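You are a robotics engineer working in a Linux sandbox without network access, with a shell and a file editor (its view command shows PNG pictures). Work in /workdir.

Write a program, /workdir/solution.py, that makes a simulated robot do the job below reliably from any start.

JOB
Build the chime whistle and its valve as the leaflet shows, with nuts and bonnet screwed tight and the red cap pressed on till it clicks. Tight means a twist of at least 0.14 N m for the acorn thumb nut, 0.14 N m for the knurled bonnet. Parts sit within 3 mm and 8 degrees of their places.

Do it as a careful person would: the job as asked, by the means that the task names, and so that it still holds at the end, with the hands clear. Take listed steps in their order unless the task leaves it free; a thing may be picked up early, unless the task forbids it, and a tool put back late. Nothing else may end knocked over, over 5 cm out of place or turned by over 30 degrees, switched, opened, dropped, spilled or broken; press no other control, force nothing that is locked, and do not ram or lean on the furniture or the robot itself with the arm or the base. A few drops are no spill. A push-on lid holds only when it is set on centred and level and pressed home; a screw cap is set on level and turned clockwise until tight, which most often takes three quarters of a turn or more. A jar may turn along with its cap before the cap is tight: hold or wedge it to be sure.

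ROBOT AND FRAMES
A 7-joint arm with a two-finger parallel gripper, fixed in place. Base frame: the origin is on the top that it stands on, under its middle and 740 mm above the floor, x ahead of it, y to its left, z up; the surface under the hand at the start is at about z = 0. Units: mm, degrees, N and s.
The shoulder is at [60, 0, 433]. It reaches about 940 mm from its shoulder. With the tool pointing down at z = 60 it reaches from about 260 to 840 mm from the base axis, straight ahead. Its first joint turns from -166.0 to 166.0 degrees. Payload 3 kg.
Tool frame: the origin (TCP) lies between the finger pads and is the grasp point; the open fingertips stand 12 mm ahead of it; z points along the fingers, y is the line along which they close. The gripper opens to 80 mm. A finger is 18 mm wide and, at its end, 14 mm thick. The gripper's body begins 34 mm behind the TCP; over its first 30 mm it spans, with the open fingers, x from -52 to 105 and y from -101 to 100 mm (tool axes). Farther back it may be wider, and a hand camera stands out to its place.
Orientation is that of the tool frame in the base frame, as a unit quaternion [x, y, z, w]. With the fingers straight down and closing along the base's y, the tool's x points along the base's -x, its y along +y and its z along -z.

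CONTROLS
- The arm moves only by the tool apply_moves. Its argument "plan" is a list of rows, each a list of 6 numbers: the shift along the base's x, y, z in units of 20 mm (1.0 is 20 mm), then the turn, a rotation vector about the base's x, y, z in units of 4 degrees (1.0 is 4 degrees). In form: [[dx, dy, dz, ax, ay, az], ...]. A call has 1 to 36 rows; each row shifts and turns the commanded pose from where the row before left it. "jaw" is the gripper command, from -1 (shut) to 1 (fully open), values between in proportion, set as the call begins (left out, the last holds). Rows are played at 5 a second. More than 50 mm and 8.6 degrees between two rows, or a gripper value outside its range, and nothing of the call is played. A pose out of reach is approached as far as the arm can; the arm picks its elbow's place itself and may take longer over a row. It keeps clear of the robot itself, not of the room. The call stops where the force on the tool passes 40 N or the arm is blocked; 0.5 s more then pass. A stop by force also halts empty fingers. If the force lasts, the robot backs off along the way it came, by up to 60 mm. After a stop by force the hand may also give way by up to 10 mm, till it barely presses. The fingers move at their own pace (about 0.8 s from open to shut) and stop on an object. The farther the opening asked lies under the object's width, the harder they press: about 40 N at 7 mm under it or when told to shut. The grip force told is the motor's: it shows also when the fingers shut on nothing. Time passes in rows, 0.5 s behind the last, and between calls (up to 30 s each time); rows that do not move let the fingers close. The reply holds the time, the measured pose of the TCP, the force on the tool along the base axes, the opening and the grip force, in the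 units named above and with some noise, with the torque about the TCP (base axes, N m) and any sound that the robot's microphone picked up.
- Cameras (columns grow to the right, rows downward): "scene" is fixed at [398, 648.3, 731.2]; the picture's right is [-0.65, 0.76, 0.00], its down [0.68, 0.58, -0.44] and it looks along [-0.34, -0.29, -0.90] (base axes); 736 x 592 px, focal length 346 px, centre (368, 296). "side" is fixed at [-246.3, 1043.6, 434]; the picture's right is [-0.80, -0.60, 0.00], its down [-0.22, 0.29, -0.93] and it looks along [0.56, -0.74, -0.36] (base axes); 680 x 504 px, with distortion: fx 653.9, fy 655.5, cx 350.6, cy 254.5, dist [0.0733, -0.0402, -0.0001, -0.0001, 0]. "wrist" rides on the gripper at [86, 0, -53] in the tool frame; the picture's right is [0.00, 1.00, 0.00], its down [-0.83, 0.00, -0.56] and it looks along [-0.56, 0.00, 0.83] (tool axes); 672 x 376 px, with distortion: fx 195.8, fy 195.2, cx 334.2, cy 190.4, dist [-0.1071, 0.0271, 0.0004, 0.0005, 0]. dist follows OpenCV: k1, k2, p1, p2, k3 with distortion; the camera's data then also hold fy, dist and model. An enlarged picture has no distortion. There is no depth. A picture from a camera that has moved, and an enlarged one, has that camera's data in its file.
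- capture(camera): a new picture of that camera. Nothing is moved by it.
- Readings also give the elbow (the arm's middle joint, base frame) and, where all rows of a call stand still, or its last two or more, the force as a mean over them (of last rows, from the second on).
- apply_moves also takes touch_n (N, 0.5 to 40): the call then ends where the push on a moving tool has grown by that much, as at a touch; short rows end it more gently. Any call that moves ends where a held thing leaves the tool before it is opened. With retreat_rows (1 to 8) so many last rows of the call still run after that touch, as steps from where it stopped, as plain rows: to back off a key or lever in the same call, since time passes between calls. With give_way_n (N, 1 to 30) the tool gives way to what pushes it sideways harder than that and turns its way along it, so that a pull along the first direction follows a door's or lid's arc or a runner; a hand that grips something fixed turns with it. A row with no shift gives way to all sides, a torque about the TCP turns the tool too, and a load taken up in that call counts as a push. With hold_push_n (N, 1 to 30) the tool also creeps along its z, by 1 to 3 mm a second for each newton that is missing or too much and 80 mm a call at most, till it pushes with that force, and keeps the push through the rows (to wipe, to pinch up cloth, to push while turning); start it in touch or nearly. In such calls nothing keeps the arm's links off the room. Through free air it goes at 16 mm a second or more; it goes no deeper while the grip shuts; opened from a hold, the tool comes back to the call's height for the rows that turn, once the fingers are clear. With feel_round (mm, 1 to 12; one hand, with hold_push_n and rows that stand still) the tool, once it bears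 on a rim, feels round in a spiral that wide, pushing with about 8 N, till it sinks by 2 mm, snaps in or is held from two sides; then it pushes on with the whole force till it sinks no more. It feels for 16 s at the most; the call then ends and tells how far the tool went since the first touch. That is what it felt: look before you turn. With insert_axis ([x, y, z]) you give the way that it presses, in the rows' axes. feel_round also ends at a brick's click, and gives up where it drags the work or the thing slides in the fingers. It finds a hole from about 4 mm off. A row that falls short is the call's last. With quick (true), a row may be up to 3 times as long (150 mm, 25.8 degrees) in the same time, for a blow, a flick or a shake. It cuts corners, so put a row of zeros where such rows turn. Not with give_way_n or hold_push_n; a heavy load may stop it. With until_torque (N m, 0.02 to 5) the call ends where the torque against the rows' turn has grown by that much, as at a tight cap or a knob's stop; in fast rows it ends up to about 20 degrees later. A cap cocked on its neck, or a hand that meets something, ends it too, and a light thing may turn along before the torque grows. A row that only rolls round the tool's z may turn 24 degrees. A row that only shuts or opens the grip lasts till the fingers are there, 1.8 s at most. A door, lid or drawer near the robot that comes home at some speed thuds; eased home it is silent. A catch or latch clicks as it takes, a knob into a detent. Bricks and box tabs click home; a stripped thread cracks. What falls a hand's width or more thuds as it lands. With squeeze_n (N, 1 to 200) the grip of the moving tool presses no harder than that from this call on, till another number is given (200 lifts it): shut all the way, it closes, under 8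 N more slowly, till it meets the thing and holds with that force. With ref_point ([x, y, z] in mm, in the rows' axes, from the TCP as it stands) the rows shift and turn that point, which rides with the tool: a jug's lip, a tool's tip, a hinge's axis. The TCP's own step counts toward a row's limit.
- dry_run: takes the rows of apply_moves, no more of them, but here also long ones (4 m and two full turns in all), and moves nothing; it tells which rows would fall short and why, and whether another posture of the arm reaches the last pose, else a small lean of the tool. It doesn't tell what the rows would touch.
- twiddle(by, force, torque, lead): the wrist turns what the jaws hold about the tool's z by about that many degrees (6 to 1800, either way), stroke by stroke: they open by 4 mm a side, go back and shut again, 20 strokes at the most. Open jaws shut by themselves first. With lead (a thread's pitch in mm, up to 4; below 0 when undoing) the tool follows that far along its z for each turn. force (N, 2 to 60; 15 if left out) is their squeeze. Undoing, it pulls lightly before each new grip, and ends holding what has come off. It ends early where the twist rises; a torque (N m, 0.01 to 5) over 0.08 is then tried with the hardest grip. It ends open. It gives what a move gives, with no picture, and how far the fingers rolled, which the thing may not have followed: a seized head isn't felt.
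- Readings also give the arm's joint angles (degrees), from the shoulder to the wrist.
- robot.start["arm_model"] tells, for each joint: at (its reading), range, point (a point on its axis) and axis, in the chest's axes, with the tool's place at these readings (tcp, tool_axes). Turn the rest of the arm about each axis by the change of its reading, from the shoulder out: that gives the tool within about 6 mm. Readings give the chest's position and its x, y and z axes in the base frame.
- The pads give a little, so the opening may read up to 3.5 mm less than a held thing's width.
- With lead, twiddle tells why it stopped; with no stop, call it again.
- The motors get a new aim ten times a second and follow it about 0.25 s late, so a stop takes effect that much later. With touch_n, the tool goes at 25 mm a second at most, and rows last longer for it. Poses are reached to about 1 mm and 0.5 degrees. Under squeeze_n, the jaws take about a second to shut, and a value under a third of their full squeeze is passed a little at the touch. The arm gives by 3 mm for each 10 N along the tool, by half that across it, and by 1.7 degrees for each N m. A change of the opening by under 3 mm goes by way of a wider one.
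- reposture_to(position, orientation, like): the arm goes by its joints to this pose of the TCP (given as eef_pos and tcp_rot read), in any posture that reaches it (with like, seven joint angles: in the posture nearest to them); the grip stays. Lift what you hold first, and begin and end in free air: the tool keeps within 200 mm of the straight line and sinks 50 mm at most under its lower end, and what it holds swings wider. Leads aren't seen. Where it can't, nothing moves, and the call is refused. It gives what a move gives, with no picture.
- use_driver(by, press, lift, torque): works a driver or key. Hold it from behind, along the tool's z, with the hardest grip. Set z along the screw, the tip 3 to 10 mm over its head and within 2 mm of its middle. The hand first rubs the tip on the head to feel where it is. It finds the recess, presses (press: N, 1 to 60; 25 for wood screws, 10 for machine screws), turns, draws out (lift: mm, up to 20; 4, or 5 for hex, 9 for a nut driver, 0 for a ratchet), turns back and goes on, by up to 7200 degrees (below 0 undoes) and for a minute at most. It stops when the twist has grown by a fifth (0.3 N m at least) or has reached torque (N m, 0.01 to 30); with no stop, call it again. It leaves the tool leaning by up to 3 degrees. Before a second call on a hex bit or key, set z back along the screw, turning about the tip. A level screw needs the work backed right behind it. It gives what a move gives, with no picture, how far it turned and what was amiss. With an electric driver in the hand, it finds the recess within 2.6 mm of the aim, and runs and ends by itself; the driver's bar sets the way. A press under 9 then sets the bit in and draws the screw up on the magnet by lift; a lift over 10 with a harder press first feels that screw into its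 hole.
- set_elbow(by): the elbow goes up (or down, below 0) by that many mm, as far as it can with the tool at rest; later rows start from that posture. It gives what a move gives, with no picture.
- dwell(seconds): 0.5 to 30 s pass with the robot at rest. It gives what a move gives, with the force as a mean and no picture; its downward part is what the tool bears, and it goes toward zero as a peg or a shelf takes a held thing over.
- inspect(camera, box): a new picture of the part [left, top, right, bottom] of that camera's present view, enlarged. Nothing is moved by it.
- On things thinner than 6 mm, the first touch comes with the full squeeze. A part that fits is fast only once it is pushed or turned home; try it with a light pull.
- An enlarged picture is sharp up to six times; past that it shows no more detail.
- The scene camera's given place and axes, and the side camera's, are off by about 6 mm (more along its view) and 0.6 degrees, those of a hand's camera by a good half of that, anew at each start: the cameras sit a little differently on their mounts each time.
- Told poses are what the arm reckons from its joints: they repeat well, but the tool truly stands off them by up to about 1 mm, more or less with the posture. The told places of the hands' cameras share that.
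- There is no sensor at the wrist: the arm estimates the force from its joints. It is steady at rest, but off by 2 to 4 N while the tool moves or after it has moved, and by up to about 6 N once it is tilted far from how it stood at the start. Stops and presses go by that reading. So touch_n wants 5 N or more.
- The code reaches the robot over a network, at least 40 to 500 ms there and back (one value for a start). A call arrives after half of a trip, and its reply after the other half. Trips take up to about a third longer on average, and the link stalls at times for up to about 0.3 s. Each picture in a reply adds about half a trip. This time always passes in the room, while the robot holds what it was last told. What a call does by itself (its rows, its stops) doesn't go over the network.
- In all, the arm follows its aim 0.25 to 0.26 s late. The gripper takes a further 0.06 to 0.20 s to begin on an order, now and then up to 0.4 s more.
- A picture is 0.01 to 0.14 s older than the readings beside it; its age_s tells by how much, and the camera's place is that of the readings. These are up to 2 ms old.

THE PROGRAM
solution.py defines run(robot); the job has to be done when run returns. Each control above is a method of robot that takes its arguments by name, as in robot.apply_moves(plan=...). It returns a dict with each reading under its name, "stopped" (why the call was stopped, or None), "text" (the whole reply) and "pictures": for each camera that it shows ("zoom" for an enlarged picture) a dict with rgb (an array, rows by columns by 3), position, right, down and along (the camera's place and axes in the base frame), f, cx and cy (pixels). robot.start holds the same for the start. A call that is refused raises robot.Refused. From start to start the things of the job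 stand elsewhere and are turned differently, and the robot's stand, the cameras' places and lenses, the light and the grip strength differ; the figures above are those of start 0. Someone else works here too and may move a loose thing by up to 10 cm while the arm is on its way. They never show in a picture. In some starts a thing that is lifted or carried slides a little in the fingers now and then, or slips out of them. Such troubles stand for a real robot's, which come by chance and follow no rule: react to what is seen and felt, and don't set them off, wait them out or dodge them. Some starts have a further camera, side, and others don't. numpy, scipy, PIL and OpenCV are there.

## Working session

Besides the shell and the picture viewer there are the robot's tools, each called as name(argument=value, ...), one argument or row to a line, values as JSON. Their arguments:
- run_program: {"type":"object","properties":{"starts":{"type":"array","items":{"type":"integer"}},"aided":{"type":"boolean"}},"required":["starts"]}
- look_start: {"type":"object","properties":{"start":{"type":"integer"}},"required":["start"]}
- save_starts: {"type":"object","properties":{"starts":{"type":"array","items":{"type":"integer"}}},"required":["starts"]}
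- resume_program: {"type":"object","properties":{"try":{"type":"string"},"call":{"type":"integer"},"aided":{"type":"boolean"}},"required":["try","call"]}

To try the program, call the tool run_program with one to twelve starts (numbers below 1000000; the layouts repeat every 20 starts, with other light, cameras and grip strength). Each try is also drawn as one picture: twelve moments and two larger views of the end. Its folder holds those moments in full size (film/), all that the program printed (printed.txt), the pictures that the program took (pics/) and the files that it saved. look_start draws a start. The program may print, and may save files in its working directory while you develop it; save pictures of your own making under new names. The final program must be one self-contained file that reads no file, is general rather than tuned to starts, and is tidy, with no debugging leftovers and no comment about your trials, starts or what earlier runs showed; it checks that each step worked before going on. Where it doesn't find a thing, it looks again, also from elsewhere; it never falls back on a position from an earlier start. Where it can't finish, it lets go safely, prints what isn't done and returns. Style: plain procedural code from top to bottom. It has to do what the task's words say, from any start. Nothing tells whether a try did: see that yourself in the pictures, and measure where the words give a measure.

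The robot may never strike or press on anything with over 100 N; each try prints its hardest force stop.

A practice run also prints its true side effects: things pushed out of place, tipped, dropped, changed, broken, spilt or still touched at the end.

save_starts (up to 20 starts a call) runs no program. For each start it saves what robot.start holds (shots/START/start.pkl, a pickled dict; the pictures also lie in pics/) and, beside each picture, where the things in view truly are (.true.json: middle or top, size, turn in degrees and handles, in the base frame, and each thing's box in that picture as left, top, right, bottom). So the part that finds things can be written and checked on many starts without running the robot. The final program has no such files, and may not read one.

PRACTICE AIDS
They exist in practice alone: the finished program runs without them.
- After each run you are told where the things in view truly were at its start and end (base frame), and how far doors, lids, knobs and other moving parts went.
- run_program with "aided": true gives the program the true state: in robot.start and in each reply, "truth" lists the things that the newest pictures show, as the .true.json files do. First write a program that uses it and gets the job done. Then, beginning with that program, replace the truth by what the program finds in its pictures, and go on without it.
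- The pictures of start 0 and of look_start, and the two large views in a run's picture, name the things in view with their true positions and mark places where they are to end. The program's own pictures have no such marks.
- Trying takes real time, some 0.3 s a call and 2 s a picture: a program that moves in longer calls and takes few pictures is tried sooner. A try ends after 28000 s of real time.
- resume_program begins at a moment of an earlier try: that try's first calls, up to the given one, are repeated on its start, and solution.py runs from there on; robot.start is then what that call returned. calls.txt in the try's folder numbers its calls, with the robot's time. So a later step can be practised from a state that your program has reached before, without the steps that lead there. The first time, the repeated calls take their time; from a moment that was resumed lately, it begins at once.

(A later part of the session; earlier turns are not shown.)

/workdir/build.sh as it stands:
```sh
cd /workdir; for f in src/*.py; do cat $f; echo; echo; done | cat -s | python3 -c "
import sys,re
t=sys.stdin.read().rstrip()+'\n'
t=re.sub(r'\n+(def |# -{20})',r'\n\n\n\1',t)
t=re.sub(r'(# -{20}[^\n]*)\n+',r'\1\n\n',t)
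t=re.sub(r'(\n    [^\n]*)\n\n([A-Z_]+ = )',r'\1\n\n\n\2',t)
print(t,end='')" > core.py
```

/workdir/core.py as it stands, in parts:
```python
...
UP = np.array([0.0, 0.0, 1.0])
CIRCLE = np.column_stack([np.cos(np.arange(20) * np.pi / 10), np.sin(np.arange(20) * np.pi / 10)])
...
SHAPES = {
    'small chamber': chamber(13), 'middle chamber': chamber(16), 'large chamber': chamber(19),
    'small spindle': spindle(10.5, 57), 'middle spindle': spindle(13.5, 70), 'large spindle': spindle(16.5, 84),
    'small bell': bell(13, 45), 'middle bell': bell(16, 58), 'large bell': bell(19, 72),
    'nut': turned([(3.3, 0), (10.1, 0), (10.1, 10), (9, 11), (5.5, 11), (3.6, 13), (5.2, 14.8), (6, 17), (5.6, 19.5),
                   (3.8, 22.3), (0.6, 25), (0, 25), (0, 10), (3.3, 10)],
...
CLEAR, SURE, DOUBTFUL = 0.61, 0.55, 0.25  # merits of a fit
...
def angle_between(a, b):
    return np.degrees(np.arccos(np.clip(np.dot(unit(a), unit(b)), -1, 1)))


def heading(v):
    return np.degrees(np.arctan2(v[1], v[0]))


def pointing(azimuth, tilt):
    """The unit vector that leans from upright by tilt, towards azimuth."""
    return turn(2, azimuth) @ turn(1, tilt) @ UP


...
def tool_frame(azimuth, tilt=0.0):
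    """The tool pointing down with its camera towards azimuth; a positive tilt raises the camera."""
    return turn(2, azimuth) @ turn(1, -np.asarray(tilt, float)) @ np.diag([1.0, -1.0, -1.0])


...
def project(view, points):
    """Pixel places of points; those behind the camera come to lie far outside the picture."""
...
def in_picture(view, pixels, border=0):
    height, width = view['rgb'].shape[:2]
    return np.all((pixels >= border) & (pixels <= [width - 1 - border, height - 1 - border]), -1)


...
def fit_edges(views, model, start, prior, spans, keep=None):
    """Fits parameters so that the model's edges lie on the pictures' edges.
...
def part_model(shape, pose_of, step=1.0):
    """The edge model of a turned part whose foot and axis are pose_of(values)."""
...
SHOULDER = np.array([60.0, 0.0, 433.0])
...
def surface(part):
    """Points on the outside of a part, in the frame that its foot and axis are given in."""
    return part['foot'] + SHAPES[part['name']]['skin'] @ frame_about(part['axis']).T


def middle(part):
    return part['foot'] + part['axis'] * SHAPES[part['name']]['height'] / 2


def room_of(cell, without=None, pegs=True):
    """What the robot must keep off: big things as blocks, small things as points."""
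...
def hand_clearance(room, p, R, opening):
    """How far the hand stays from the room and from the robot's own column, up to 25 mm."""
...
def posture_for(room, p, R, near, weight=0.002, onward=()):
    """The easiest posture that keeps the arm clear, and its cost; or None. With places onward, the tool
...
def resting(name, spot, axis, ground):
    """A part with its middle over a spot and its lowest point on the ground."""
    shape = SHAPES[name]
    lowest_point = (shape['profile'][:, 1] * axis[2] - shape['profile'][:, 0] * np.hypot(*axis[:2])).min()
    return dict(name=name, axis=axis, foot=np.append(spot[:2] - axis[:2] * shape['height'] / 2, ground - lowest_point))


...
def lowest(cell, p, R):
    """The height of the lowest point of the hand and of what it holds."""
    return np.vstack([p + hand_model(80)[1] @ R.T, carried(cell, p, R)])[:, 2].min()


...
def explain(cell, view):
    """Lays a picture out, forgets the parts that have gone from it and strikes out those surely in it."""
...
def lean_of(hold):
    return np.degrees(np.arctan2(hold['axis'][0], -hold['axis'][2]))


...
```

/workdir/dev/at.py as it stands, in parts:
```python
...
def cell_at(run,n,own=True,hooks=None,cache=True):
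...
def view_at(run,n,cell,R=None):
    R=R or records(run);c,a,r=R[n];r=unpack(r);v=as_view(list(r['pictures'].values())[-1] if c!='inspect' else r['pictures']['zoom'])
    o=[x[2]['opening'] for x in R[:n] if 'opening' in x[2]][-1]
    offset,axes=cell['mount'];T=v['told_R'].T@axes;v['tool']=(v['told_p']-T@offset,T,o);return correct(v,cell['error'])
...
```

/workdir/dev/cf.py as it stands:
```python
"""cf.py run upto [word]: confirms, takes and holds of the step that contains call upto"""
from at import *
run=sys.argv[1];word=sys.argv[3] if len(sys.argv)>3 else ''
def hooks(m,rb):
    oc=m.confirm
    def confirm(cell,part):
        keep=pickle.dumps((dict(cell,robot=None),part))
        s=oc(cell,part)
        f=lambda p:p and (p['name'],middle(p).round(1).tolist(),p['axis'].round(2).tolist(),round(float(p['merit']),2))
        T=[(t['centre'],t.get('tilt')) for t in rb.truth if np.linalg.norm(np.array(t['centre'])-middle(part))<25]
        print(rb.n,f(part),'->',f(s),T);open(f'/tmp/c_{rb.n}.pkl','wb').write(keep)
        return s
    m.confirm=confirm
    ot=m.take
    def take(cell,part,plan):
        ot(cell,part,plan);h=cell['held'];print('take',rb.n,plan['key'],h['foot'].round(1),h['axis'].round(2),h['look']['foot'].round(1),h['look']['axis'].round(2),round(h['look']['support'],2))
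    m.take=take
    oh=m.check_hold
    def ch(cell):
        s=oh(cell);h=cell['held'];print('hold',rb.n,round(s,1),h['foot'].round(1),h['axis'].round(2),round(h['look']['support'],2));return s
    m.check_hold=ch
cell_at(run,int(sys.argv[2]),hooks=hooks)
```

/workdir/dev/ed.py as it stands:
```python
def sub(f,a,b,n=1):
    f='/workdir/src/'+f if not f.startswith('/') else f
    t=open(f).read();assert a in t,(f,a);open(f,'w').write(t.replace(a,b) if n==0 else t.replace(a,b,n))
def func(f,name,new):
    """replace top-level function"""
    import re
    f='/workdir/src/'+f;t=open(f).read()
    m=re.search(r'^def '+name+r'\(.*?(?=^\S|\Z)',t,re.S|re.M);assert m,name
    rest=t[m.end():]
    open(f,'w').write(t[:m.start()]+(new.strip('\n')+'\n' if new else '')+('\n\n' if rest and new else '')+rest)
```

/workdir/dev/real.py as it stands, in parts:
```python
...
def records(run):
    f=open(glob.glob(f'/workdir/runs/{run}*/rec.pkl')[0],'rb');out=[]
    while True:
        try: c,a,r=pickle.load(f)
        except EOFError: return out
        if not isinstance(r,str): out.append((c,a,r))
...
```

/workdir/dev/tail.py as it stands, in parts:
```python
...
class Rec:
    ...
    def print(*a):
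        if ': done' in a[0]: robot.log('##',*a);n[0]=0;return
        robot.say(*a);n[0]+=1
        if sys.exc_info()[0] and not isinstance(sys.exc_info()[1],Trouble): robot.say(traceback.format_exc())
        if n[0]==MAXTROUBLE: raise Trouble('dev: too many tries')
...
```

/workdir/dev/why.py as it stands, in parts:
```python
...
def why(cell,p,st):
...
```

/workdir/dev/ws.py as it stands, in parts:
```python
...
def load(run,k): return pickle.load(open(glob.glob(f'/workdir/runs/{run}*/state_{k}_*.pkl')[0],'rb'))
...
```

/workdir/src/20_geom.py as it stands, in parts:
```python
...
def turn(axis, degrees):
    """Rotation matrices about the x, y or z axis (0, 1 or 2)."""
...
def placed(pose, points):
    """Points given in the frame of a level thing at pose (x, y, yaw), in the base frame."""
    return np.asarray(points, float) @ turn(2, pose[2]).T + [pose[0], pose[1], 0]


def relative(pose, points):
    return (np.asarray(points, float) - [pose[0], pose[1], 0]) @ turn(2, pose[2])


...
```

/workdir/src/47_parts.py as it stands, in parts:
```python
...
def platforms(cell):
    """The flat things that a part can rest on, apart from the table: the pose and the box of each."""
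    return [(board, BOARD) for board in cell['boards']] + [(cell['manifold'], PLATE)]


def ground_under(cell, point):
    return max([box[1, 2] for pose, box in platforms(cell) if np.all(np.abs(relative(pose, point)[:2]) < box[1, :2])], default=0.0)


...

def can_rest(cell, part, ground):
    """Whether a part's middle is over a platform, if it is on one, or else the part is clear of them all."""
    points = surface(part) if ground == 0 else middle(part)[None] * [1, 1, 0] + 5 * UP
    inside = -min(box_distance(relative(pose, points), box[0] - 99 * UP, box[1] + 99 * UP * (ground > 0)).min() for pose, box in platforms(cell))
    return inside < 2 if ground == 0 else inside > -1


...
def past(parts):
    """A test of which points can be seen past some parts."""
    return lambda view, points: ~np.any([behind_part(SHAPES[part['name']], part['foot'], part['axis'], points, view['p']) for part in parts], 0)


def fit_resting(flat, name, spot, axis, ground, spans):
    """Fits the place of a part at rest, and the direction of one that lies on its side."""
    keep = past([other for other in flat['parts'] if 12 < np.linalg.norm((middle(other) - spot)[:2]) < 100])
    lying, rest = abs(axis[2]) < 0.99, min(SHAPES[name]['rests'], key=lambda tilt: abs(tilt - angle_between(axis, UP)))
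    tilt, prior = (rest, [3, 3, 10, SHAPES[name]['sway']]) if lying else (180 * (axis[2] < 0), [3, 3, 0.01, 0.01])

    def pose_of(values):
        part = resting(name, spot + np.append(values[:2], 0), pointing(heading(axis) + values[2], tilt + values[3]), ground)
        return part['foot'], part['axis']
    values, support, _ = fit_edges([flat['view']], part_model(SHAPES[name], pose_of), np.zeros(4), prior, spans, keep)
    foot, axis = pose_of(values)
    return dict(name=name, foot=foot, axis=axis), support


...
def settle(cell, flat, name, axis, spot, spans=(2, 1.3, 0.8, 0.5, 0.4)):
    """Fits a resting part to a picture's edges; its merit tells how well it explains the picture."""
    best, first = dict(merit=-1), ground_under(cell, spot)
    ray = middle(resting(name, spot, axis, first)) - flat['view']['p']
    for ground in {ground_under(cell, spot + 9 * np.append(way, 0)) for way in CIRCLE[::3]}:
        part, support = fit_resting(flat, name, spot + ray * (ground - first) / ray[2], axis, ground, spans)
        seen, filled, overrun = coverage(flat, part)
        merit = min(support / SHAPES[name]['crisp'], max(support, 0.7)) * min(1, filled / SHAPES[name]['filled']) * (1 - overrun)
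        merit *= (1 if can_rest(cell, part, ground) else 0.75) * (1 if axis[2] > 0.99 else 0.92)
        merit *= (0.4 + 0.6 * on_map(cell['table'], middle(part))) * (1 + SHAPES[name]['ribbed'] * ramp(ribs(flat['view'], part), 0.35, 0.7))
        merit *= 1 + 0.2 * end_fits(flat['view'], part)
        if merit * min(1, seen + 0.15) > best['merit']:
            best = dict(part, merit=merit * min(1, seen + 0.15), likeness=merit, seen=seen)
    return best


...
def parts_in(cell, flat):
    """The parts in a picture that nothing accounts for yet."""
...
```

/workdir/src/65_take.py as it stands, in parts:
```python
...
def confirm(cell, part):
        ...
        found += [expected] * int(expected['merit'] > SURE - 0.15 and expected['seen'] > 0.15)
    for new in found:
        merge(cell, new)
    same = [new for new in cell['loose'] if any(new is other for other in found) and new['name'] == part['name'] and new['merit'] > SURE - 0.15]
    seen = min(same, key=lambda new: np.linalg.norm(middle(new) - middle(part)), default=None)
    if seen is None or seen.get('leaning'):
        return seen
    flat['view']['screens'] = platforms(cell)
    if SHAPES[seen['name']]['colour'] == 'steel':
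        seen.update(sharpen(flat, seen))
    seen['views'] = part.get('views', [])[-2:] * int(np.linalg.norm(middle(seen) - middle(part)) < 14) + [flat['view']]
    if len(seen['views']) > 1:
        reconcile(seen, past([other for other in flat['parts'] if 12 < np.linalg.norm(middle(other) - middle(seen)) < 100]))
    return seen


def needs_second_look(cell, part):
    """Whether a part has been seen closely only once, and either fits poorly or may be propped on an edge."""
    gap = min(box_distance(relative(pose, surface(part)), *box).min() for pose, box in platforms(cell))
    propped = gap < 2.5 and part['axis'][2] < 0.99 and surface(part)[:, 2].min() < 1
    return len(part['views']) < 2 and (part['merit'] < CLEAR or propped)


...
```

View /tmp/a.png

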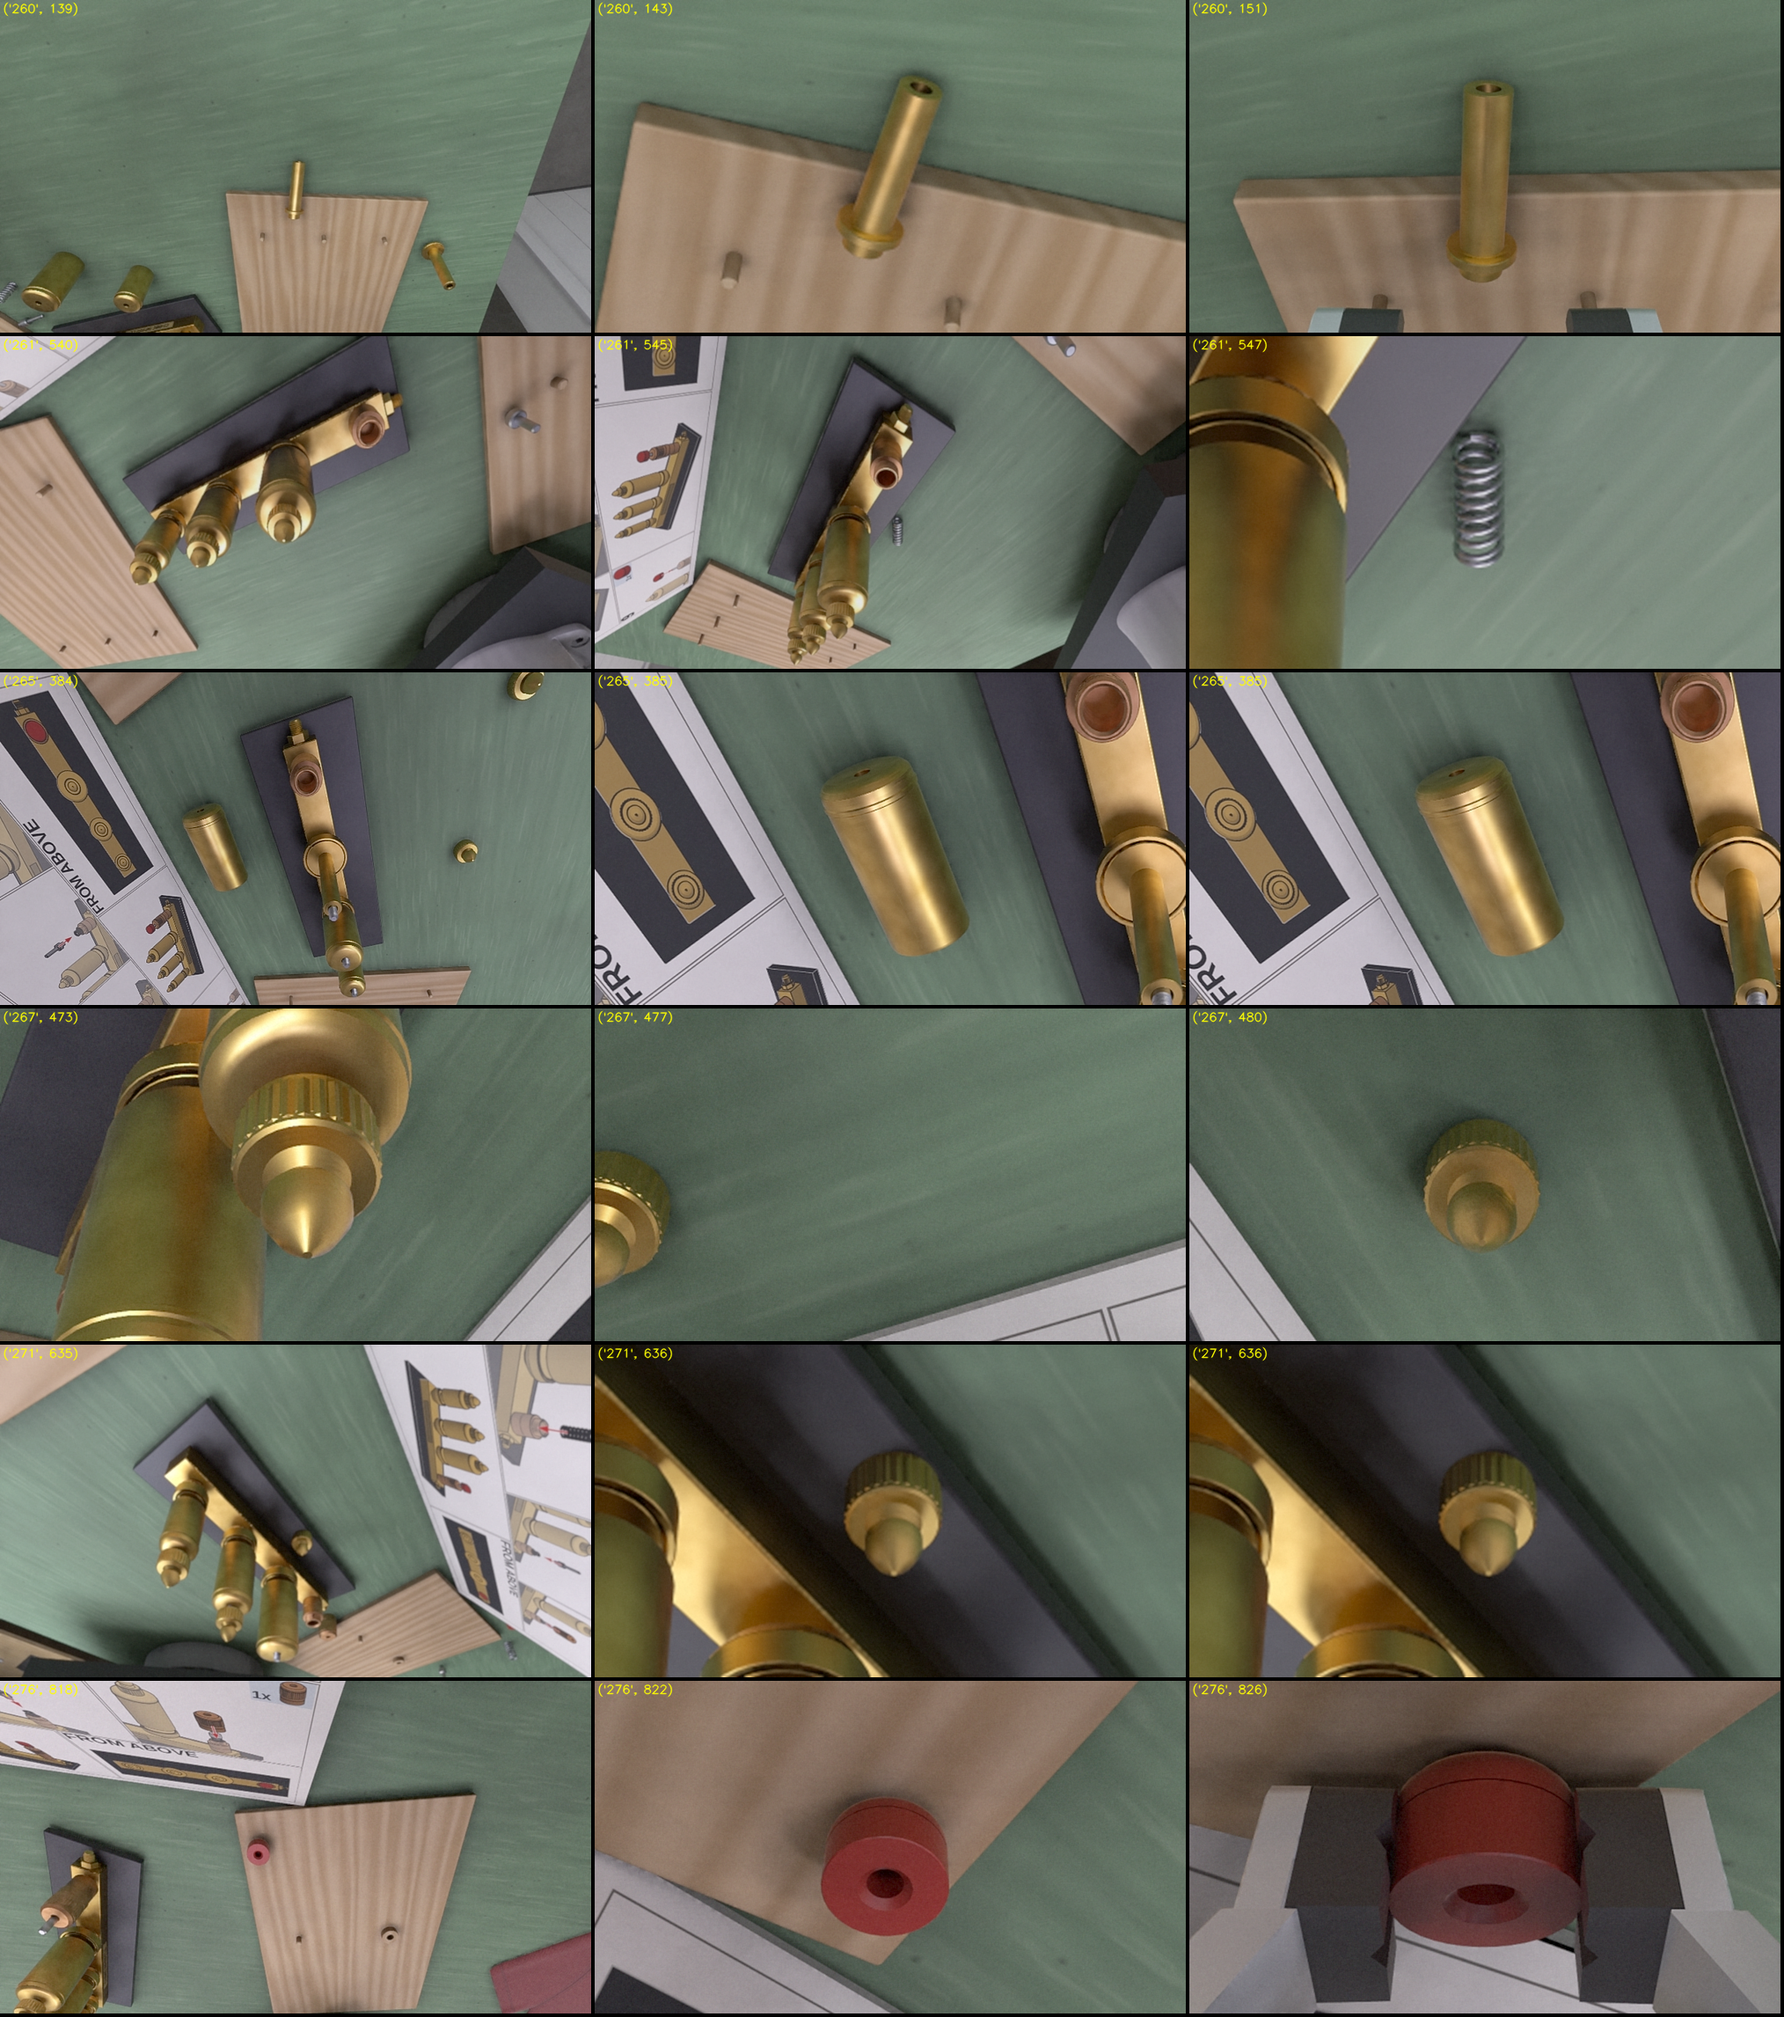

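```bash
cd /workdir; cat > /tmp/d.py <<'E'
from why import *
from at import *
for run,n,k,name in (('261',548,12,'spring'),('265',386,8,'large bell'),('267',481,11,'nut'),('271',637,11,'nut')):
    c=cell_at('030_start'+run,n);pickle.dump(c,open(f'/tmp/case_{run}.pkl','wb'))
    p=[q for q in c['loose'] if q['name']==name][0];print(run,'axis in manifold',p['axis']@turn(2,c['manifold'][2]),'leaflet rel',relative(c['manifold'],placed(c['leaflet'],np.zeros(3))),c['leaflet'][2]-c['manifold'][2],'base',relative(c['manifold'],SHOULDER))
    why(c,p,None)
E
time dev/py /tmp/d.py; cat dev/mc.py; tail -5 dev/pl.py; cat src/20_geom.py | grep -A3 "^def " | grep -v "^--" | head -120
```

```text
spring: the spring slipped out of the fingers
spring: the spring cannot be taken
261 axis in manifold [-0.85 -0.53 -0.  ] leaflet rel [  8.32 119.5    0.  ] -270.7172980314442 base [ 160.5 -296.1  433. ]
spring [330.09 -71.59   5.67] [ 0.21  0.98 -0.  ] man [384.01 -91.94 225.7 ] [ 23.09 -52.8    5.67] leaf [-172.1   -16.93    5.67]
   {'all': (2004, '')}
large bell: the large bell slipped out of the fingers
large bell: the large bell cannot be taken
265 axis in manifold [ 1.   -0.04  0.01] leaflet rel [ -6.71 153.97   0.  ] -271.90114453554673 base [ 342.93 -312.28  433.  ]
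large bell [ 393.21 -409.17   19.  ] [-1.    0.03  0.01] man [ 405.15 -309.82  180.41] [12.65 99.26 19.  ] leaf [-54.04 -21.17  19.  ]
   {'all': (1640, '')}
nut on the large bell: the nut cannot be taken
267 axis in manifold [0. 0. 1.] leaflet rel [-18.89 133.61   0.  ] -270.57324282661415 base [ 239.58 -328.79  433.  ]
nut [ 342.6  -419.22    0.  ] [-0. -0.  1.] man [ 299.13 -329.12  179.92] [-43.6   90.05   0.  ] leaf [-43.8   24.27   0.  ]
   {'all': (4752, '')}
nut on the large bell: the nut slipped out of the fingers
nut on the large bell: the nut slipped out of the fingers
nut on the large bell: the nut cannot be taken
271 axis in manifold [-0.  0.  1.] leaflet rel [ -3.06 147.32   0.  ] -269.16497542050007 base [ 159.57 -263.3   433.  ]
nut [ 371.2  -112.59   11.7 ] [0. 0. 1.] man [358.   -77.37 224.23] [15.11 34.45 11.7 ] leaf [-113.13  -16.53   11.7 ]
   {'all': (4752, '')}
from pl import *
def samples(lay,n,seed=0,lying=0):
    rng=np.random.default_rng(seed+lay)
    for k in range(16):
        m,cell=world(lay,k);st=STEPS[k];p=[q for q in cell['loose'] if q['name']==st['name']][0];room=room_of(cell,p,True)
        got=0
        for _ in range(200):
            a=rng.uniform(0,360);x=middle(p)+turn(2,a)[:,0]*rng.uniform(50,100);g=ground_under(cell,x)
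            q=resting(p['name'],x,pointing(rng.uniform(0,360),SHAPES[p['name']]['rests'][0]) if lying else p['axis'],g);P=surface(q)
            if block_distance(room,P*[1,1,0]+UP*(g+14)).min()<12 or cdist(P[:,:2],room[1][:,:2]).min()<12 or not can_rest(cell,q,g): continue
            if box_distance(relative(cell['leaflet'],P*[1,1,0]),*EASEL[0]).min()<10 or box_distance(relative(cell['manifold'],P*[1,1,0]),*PLATE).min()<10 or box_distance(P[:,:2],*STAND[:,:2]).min()<10 or np.hypot(*x[:2])>880: continue
            q['merit']=.8;yield k,dict(cell,loose=[o for o in cell['loose'] if o is not p]+[q]),q
            got+=1
            if got==n: break
if __name__=='__main__':
    bad=[];tot=0
    for lay in eval(sys.argv[1]):
        for k,cell,q in samples(lay,int(sys.argv[2]),0,int(sys.argv[3])):
            tot+=1;t=time.time()
            if plan_pick(cell,q,None) is None:
                print(lay,k,q['name'],'L'*int(q['axis'][2]<.9),middle(q).round(),'r',round(np.hypot(*q['foot'][:2])),'leaf',relative(cell['leaflet'],middle(q))[:2].round(),'man',relative(cell['manifold'],middle(q))[:2].round(),round(time.time()-t,1),flush=True);bad.append((lay,k,cell,q))
    print(len(bad),'of',tot);pickle.dump(bad,open(sys.argv[4],'wb'))
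        s=f"{k}:{'L' if p['axis'][2]<.9 else ''}"+(f"{pl['key'][0]}/{pl['cost']:.0f}" if pl else 'NONE')+f'({t:.0f}s)'*(t>2)
        if 'tight' in st:
            t=time.time();ps=plan_strokes(cell,st);s+=f"[{ps and ps['span']} {time.time()-t:.0f}s]"
        out.append(s)
    print(lay,*out,flush=True)
def unit(v):
    v = np.asarray(v, float)
    return v / np.maximum(np.linalg.norm(v, axis=-1, keepdims=True), 1e-9)

def turn(axis, degrees):
    """Rotation matrices about the x, y or z axis (0, 1 or 2)."""
    a = np.radians(np.asarray(degrees, float))
    i, j = (axis + 1) % 3, (axis + 2) % 3
def spin(vector):
    """The rotation matrix of a rotation vector given in degrees."""
    return cv2.Rodrigues(np.radians(np.array(vector, float)))[0]

def spin_of(matrix):
    return np.degrees(cv2.Rodrigues(matrix)[0].ravel())


def angle_between(a, b):
    return np.degrees(np.arccos(np.clip(np.dot(unit(a), unit(b)), -1, 1)))


def heading(v):
    return np.degrees(np.arctan2(v[1], v[0]))


def pointing(azimuth, tilt):
    """The unit vector that leans from upright by tilt, towards azimuth."""
    return turn(2, azimuth) @ turn(1, tilt) @ UP

def frame_about(axis, towards=(1.0, 0.013, 0.007)):
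    first = unit(towards - np.dot(towards, axis) * axis)
    return np.column_stack([first, np.cross(axis, first), axis])

def tool_frame(azimuth, tilt=0.0):
    """The tool pointing down with its camera towards azimuth; a positive tilt raises the camera."""
    return turn(2, azimuth) @ turn(1, -np.asarray(tilt, float)) @ np.diag([1.0, -1.0, -1.0])

def placed(pose, points):
    """Points given in the frame of a level thing at pose (x, y, yaw), in the base frame."""
    return np.asarray(points, float) @ turn(2, pose[2]).T + [pose[0], pose[1], 0]

def relative(pose, points):
    return (np.asarray(points, float) - [pose[0], pose[1], 0]) @ turn(2, pose[2])


def corners(low, high):
    return np.array([[x, y, z] for x in (low[0], high[0]) for y in (low[1], high[1]) for z in (low[2], high[2])], float)


def box_distance(points, low, high):
    """Signed distance of points from an axis-parallel box."""
    beyond = [np.abs(points[..., k] - (low[..., k] + high[..., k]) / 2) - (high[..., k] - low[..., k]) / 2 for k in range(points.shape[-1])]
    return np.sqrt(sum(np.maximum(d, 0) ** 2 for d in beyond)) + np.minimum(reduce(np.maximum, beyond), 0)
def crosses_box(points, eye, low, high):
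    """Whether the line of sight from each point to the eye passes through an axis-parallel box."""
    way = eye - points
    way = np.where(np.abs(way) < 1e-9, 1e-9, way)
def box_edges(low, high, step, eye=None):
    """Points along a box's edges and their directions; with an eye, only those that it can see."""
    points, tangents = [np.zeros((0, 3))], [np.zeros((0, 3))]
    for k in range(3):
def behind_part(shape, foot, axis, points, eye):
    """Whether a turned part, taken as a stack of cylinders, hides points from the eye."""
    frame = frame_about(axis)
    start, way = (points - foot) @ frame, (eye - points) @ frame
real	8m22.850s
user	8m22.548s
sys	0m0.611s
```

```bash
cd /workdir; cat > /tmp/d.py <<'E'
from at import *
from scipy.spatial.transform import Rotation
rng=np.random.default_rng(0)
for run,name in (('261','spring'),('265','large bell'),('267','nut'),('271','nut')):
    c=pickle.load(open(f'/tmp/case_{run}.pkl','rb'));p=[q for q in c['loose'] if q['name']==name][0];room=room_of(c,p,False)
    S=surface(p);top=middle(p)*[1,1,0]+UP*(S[:,2].max()-4);M=turn(2,c['manifold'][2]);t=time.time();res=[]
    Rs=Rotation.random(30000,random_state=1).as_matrix();Rs=Rs[Rs[:,2,2]<-.05][:3500]
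    for R in Rs:
        for op,y in ((0,0),(80,50),(80,-50)):
            q=top-R@[0,y,10];cl=hand_clearance(room,q,R,op)
            if cl>-3: res.append((cl,op,y,R,q))
    res.sort(key=lambda r:-r[0]);print(run,len(res),sum(r[0]>.6 for r in res),round(time.time()-t))
    k=0
    for cl,op,y,R,q in res:
        f=posture_for(room,q,R,c['joints'])
        if f or k<2: print('  ',round(cl,1),op,y,'z',(R[:,2]@M).round(2),'x',(R[:,0]@M).round(2),f and round(f[1],1));k+=1
        if k>8: break
E
time dev/py /tmp/d.py
```

```text
261 178 40 6
   2.8 80 -50 z [-0.07  0.19 -0.98] x [ 0.07 -0.98 -0.2 ] 3.1
   2.8 80 -50 z [-0.24  0.04 -0.97] x [ 0.36 -0.92 -0.13] 2.7
   2.7 80 50 z [ 0.2   0.1  -0.97] x [-0.84 -0.49 -0.23] 2.4
   2.6 80 50 z [ 0.22  0.1  -0.97] x [-0.27 -0.95 -0.16] 1.7
   2.5 80 -50 z [-0.12  0.2  -0.97] x [ 0.07 -0.98 -0.21] 3.3
   2.5 80 -50 z [-0.22  0.12 -0.97] x [ 0.34 -0.92 -0.19] 3.1
   2.5 80 50 z [ 0.14  0.21 -0.97] x [-0.37 -0.9  -0.24] 2.7
   2.4 80 50 z [ 0.01  0.15 -0.99] x [ 0.01 -0.99 -0.15] 3.1
   2.4 80 50 z [-0.01  0.02 -1.  ] x [-0.68 -0.74 -0.01] 3.0
265 615 429 4
   25.0 80 50 z [ 0.33  0.02 -0.94] x [ 0.25 -0.96  0.07] 1.0
   25.0 80 50 z [ 0.2  -0.16 -0.97] x [ 0.02 -0.99  0.17] 0.5
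   25.0 80 50 z [ 0.04  0.02 -1.  ] x [ 0.06 -1.   -0.02] 0.5
   25.0 80 50 z [ 0.38  0.11 -0.92] x [ 0.21 -0.98 -0.03] 1.2
   23.3 80 50 z [-0.04 -0.11 -0.99] x [-0.14 -0.98  0.12] 0.6
   23.1 80 -50 z [ 0.12  0.02 -0.99] x [0.54 0.84 0.08] 0.6
   23.0 80 50 z [-0.02  0.01 -1.  ] x [ 0.05 -1.   -0.01] 0.4
   22.4 80 50 z [ 0.2  -0.05 -0.98] x [ 0.24 -0.97  0.1 ] 0.6
   22.3 80 50 z [ 0.33 -0.01 -0.95] x [ 0.33 -0.94  0.13] 0.9
267 19 5 6
   1.8 80 -50 z [-0.6  -0.12 -0.79] x [-0.21 -0.93  0.3 ] 1.4
   1.6 80 50 z [-0.05 -0.   -1.  ] x [-0.51  0.86  0.02] 0.5
   1.6 80 -50 z [ 0.71  0.01 -0.7 ] x [0.29 0.91 0.31] 1.0
   1.1 80 50 z [ 0.62  0.17 -0.76] x [ 0.6  -0.73  0.33] 1.2
   0.7 80 50 z [ 0.71  0.1  -0.7 ] x [ 0.45 -0.82  0.35] 1.2
   0.5 80 -50 z [ 0.78 -0.05 -0.63] x [0.31 0.9  0.31] 1.0
   0.1 80 -50 z [ 0.15  0.27 -0.95] x [-0.11  0.96  0.26] 1.1
   0.0 80 -50 z [ 0.69  0.08 -0.72] x [0.11 0.97 0.22] 1.1
   -1.4 80 -50 z [ 0.58  0.08 -0.81] x [0.17 0.96 0.22] 1.1
271 79 20 7
   10.1 80 -50 z [-0.48 -0.51 -0.71] x [-0.23 -0.71  0.67] 1.4
   7.7 80 50 z [-0.07 -0.64 -0.76] x [ 0.01 -0.77  0.64] 0.8
   6.8 80 50 z [-0.25 -0.7  -0.66] x [-0.78 -0.26  0.57] 1.1
   3.5 80 -50 z [-0.62 -0.44 -0.65] x [-0.18 -0.73  0.66] 1.6
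   3.5 80 -50 z [-0.55 -0.36 -0.76] x [-0.47 -0.62  0.63] 1.7
   3.5 80 -50 z [-0.31 -0.58 -0.75] x [ 0.06 -0.8   0.6 ] 1.2
   2.5 80 50 z [ 0.14 -0.55 -0.82] x [ 0.42 -0.72  0.55] 0.6
   2.4 0 0 z [-0.3  -0.53 -0.8 ] x [ 0.57  0.57 -0.59] 1.0
   1.9 80 50 z [-0.06 -0.42 -0.91] x [ 0.46 -0.82  0.35] 0.9
real	0m24.564s
user	0m24.424s
sys	0m0.072s
```

```bash
cd /workdir; (timeout 250 dev/py dev/cf.py 030_start260 182 > /tmp/cf260.log 2>&1 &); cat > /tmp/d.py <<'E'
from at import *
c=cell_at('030_start276',827);pickle.dump(c,open('/tmp/case_276.pkl','wb'));h=c['held'];print({k:v for k,v in h.items() if k!='look'},lean_of(h),c['p'])
room=room_of(c)
for tt in (50,55,60,64,68,72,80,90):
    R=tool_frame(0,tt);spot=np.array([400,-400,0.]);p=resting('cap',spot,R@h['axis'],0)['foot']-R@h['foot'];print(tt,angle_between(R@h['axis'],UP).round(),lowest(c,p,R).round(1))
E
time timeout 280 dev/py /tmp/d.py; cat /tmp/cf260.log
```

```text
red cap: the cap slipped out of the fingers
red cap: no room to put the cap down
{'name': 'cap', 'axis': array([0.21, 0.  , 0.98]), 'foot': array([-0.55, -0.28,  2.26]), 'width': 22, 'pivot': array([0., 0., 6.]), 'gap': 20.9} 168.05166292875467 [ 383.4 -202.6   92.3]
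50 118.0 0.0
55 113.0 -5.9
60 108.0 -12.1
64 104.0 -17.0
68 100.0 -21.8
72 96.0 -26.5
80 88.0 -34.9
90 78.0 -43.2
real	0m10.810s
user	0m10.207s
sys	0m0.339s
```

```bash
cd /workdir; cat /tmp/cf260.log; cat > /tmp/e.py <<'E'
from ed import *
func('47_parts.py','ground_under','''def ground_under(cell, points):
    return np.max([box[1, 2] * np.all(np.abs(relative(pose, points)[..., :2]) < box[1, :2], -1) for pose, box in platforms(cell)], 0)
''')
sub('47_parts.py','def can_rest(','''def propped(cell, part):
    """The axis and the lowest height that a lying part takes if it sinks as far as the edges under it allow."""
    tilts = SHAPES[part['name']]['rests'][0] + np.arange(-26, 27, 2)
    poses = [resting(part['name'], middle(part), axis, 0) for axis in pointing(heading(part['axis']), tilts)]
    lifts = [np.max(ground_under(cell, points) - points[:, 2]) for points in map(surface, poses)]
    k = np.argmin([middle(pose)[2] + lift for pose, lift in zip(poses, lifts)])
    return poses[k]['axis'], lifts[k]


def can_rest(''')
func('47_parts.py','fit_resting','''def fit_resting(flat, name, spot, axis, ground, spans, on_edge=False):
    """Fits the place of a part at rest, and the direction of one that lies on its side or on an edge."""
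    keep = past([other for other in flat['parts'] if 12 < np.linalg.norm((middle(other) - spot)[:2]) < 100])
    tilt, prior = angle_between(axis, UP), [3, 3, 10, 4]
    if abs(axis[2]) > 0.99:
        tilt, prior = 180 * (tilt > 90), [3, 3, 0.01, 0.01]
    elif not on_edge:
        tilt, prior[3] = min(SHAPES[name]['rests'], key=lambda rest: abs(rest - tilt)), SHAPES[name]['sway']

    def pose_of(values):
        part = resting(name, spot + np.append(values[:2], 0), pointing(heading(axis) + values[2], tilt + values[3]), ground)
        return part['foot'], part['axis']
    values, support, _ = fit_edges([flat['view']], part_model(SHAPES[name], pose_of), np.zeros(4), prior, spans, keep)
    foot, axis = pose_of(values)
    return dict(name=name, foot=foot, axis=axis, on_edge=on_edge), support
''')
sub('47_parts.py',"""    best, first = dict(merit=-1), ground_under(cell, spot)
    ray = middle(resting(name, spot, axis, first)) - flat['view']['p']
    for ground in {ground_under(cell, spot + 9 * np.append(way, 0)) for way in CIRCLE[::3]}:
        part, support = fit_resting(flat, name, spot + ray * (ground - first) / ray[2], axis, ground, spans)
""","""    best, first = dict(merit=-1), resting(name, spot, axis, ground_under(cell, spot))
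    ray = middle(first) - flat['view']['p']
    poses = [(axis, ground, False) for ground in {ground_under(cell, spot + 9 * np.append(way, 0)) for way in CIRCLE[::3]}]
    if abs(axis[2]) < 0.99 and SHAPES[name]['height'] > 28 and np.ptp(ground_under(cell, surface(first))) > 0:
        poses.append((*propped(cell, first), True))
    for way, ground, on_edge in poses:
        sunk = middle(resting(name, spot, way, ground))[2] - middle(first)[2]
        part, support = fit_resting(flat, name, spot + ray * sunk / ray[2], way, ground, spans, on_edge)
""")
sub('47_parts.py',"merit *= (1 if can_rest(cell, part, ground) else 0.75) *","merit *= (0.93 if on_edge else 1 if can_rest(cell, part, ground) else 0.75) *")
sub('65_take.py',"    if SHAPES[seen['name']]['colour'] == 'steel':","    if SHAPES[seen['name']]['colour'] == 'steel' and not seen['on_edge']:")
sub('65_take.py',"""    propped = gap < 2.5 and part['axis'][2] < 0.99 and surface(part)[:, 2].min() < 1
    return len(part['views']) < 2 and (part['merit'] < CLEAR or propped)""","""    against_edge = gap < 2.5 and part['axis'][2] < 0.99 and surface(part)[:, 2].min() < 1
    return len(part['views']) < 2 and (part['merit'] < CLEAR or against_edge or part['on_edge'])""")
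E
dev/py /tmp/e.py; sh build.sh; cat > /tmp/d.py <<'E'
from at import *
run='030_start260';R=records(run);ims=[]
import glob
fs=sorted(glob.glob('/tmp/c_*.pkl'),key=os.path.getmtime)
c,part=pickle.load(open([f for f in fs if f.endswith('c_151.pkl')][-1],'rb'))
c['loose']=[o for o in c['loose'] if np.linalg.norm(middle(o)-middle(part))>30]
for n in range(139,200):
    if R[n][0]!='inspect': continue
    v=view_at(run,n,c,R);t=time.time()
    if not in_picture(v,project(v,np.array([157,589,14.])),20): continue
    flat=explain(dict(c),v);ps=parts_in(c,flat)
    print(n,[(p['name'],middle(p).round(1).tolist(),round(angle_between(p['axis'],UP)),p['on_edge'],round(p['merit'],2)) for p in ps],round(time.time()-t,1))
E
dev/py /tmp/d.py
```

```text
129 ('small spindle', [127.9, 621.1, 9.0], [-0.99, 0.11, -0.08], 0.7) -> ('small spindle', [127.0, 622.1, 8.9], [-0.99, 0.11, -0.09], 0.7) [([127.0, 622.0, 9.0], 94)]
take 134 (80, (33, 13), 0, 8) [-32.    0.2  14. ] [ 0.98  0.   -0.18] [-32.2   0.2  14.4] [ 0.98  0.   -0.18] 0.85
small spindle: the small spindle slipped out of the fingers
151 ('small spindle', [150.6, 590.0, 18.9], [-0.97, 0.23, -0.09], 0.38) -> None [([157.0, 589.0, 14.0], 107)]
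small spindle: the small spindle is not where it was
172 ('small spindle', [156.0, 585.3, 9.0], [-0.91, 0.41, -0.09], 0.49) -> ('small spindle', [157.8, 589.0, 9.2], [-0.96, 0.26, -0.09], 0.51) [([157.0, 589.0, 14.0], 107)]
176 ('small spindle', [157.8, 589.0, 9.2], [-0.96, 0.26, -0.09], 0.51) -> ('small spindle', [152.2, 586.4, 8.9], [-0.89, 0.45, -0.09], 0.41) [([157.0, 589.0, 14.0], 107)]
181 ('small spindle', [152.2, 586.4, 8.9], [-0.89, 0.45, -0.09], 0.41) -> None [([157.0, 589.0, 14.0], 107)]
small spindle: the small spindle is not where it was
139 [('small spindle', [156.8, 589.2, 15.6], 109, True, np.float64(0.56))] 5.1
140 [('small spindle', [157.8, 588.8, 14.6], 107, True, np.float64(0.66))] 1.5
142 [('small spindle', [159.1, 589.3, 13.9], 105, True, np.float64(0.48))] 5.4
143 [('small spindle', [157.7, 589.3, 14.4], 107, True, np.float64(0.69))] 1.5
151 [('small spindle', [157.5, 589.0, 14.4], 107, True, np.float64(0.7))] 1.8
157 [('small spindle', [157.0, 588.3, 14.1], 106, True, np.float64(0.62))] 4.8
158 [('small spindle', [157.3, 588.3, 13.8], 105, True, np.float64(0.7))] 1.3
161 [('small spindle', [157.5, 588.3, 13.6], 105, True, np.float64(0.69))] 5.0
167 [('small spindle', [158.1, 589.5, 13.9], 106, True, np.float64(0.63))] 4.9
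168 [('small spindle', [154.6, 585.6, 19.0], 95, False, np.float64(0.47))] 5.6
172 [('small spindle', [158.1, 588.9, 13.1], 104, True, np.float64(0.72))] 1.8
176 [('small spindle', [157.4, 588.9, 14.1], 106, True, np.float64(0.73))] 5.3
181 [('small spindle', [157.4, 589.1, 14.1], 106, True, np.float64(0.69))] 2.0
186 [('small spindle', [157.1, 589.3, 14.1], 106, True, np.float64(0.51))] 3.6
187 [('small spindle', [157.3, 589.0, 14.1], 106, True, np.float64(0.68))] 1.1
190 [('small spindle', [157.5, 588.9, 14.2], 106, True, np.float64(0.65))] 1.6
194 [('small spindle', [157.2, 588.7, 13.3], 104, True, np.float64(0.68))] 1.7
197 [('small spindle', [157.7, 588.3, 13.8], 105, True, np.float64(0.46))] 3.3
198 [('small spindle', [157.7, 588.6, 14.2], 106, True, np.float64(0.62))] 3.8
```

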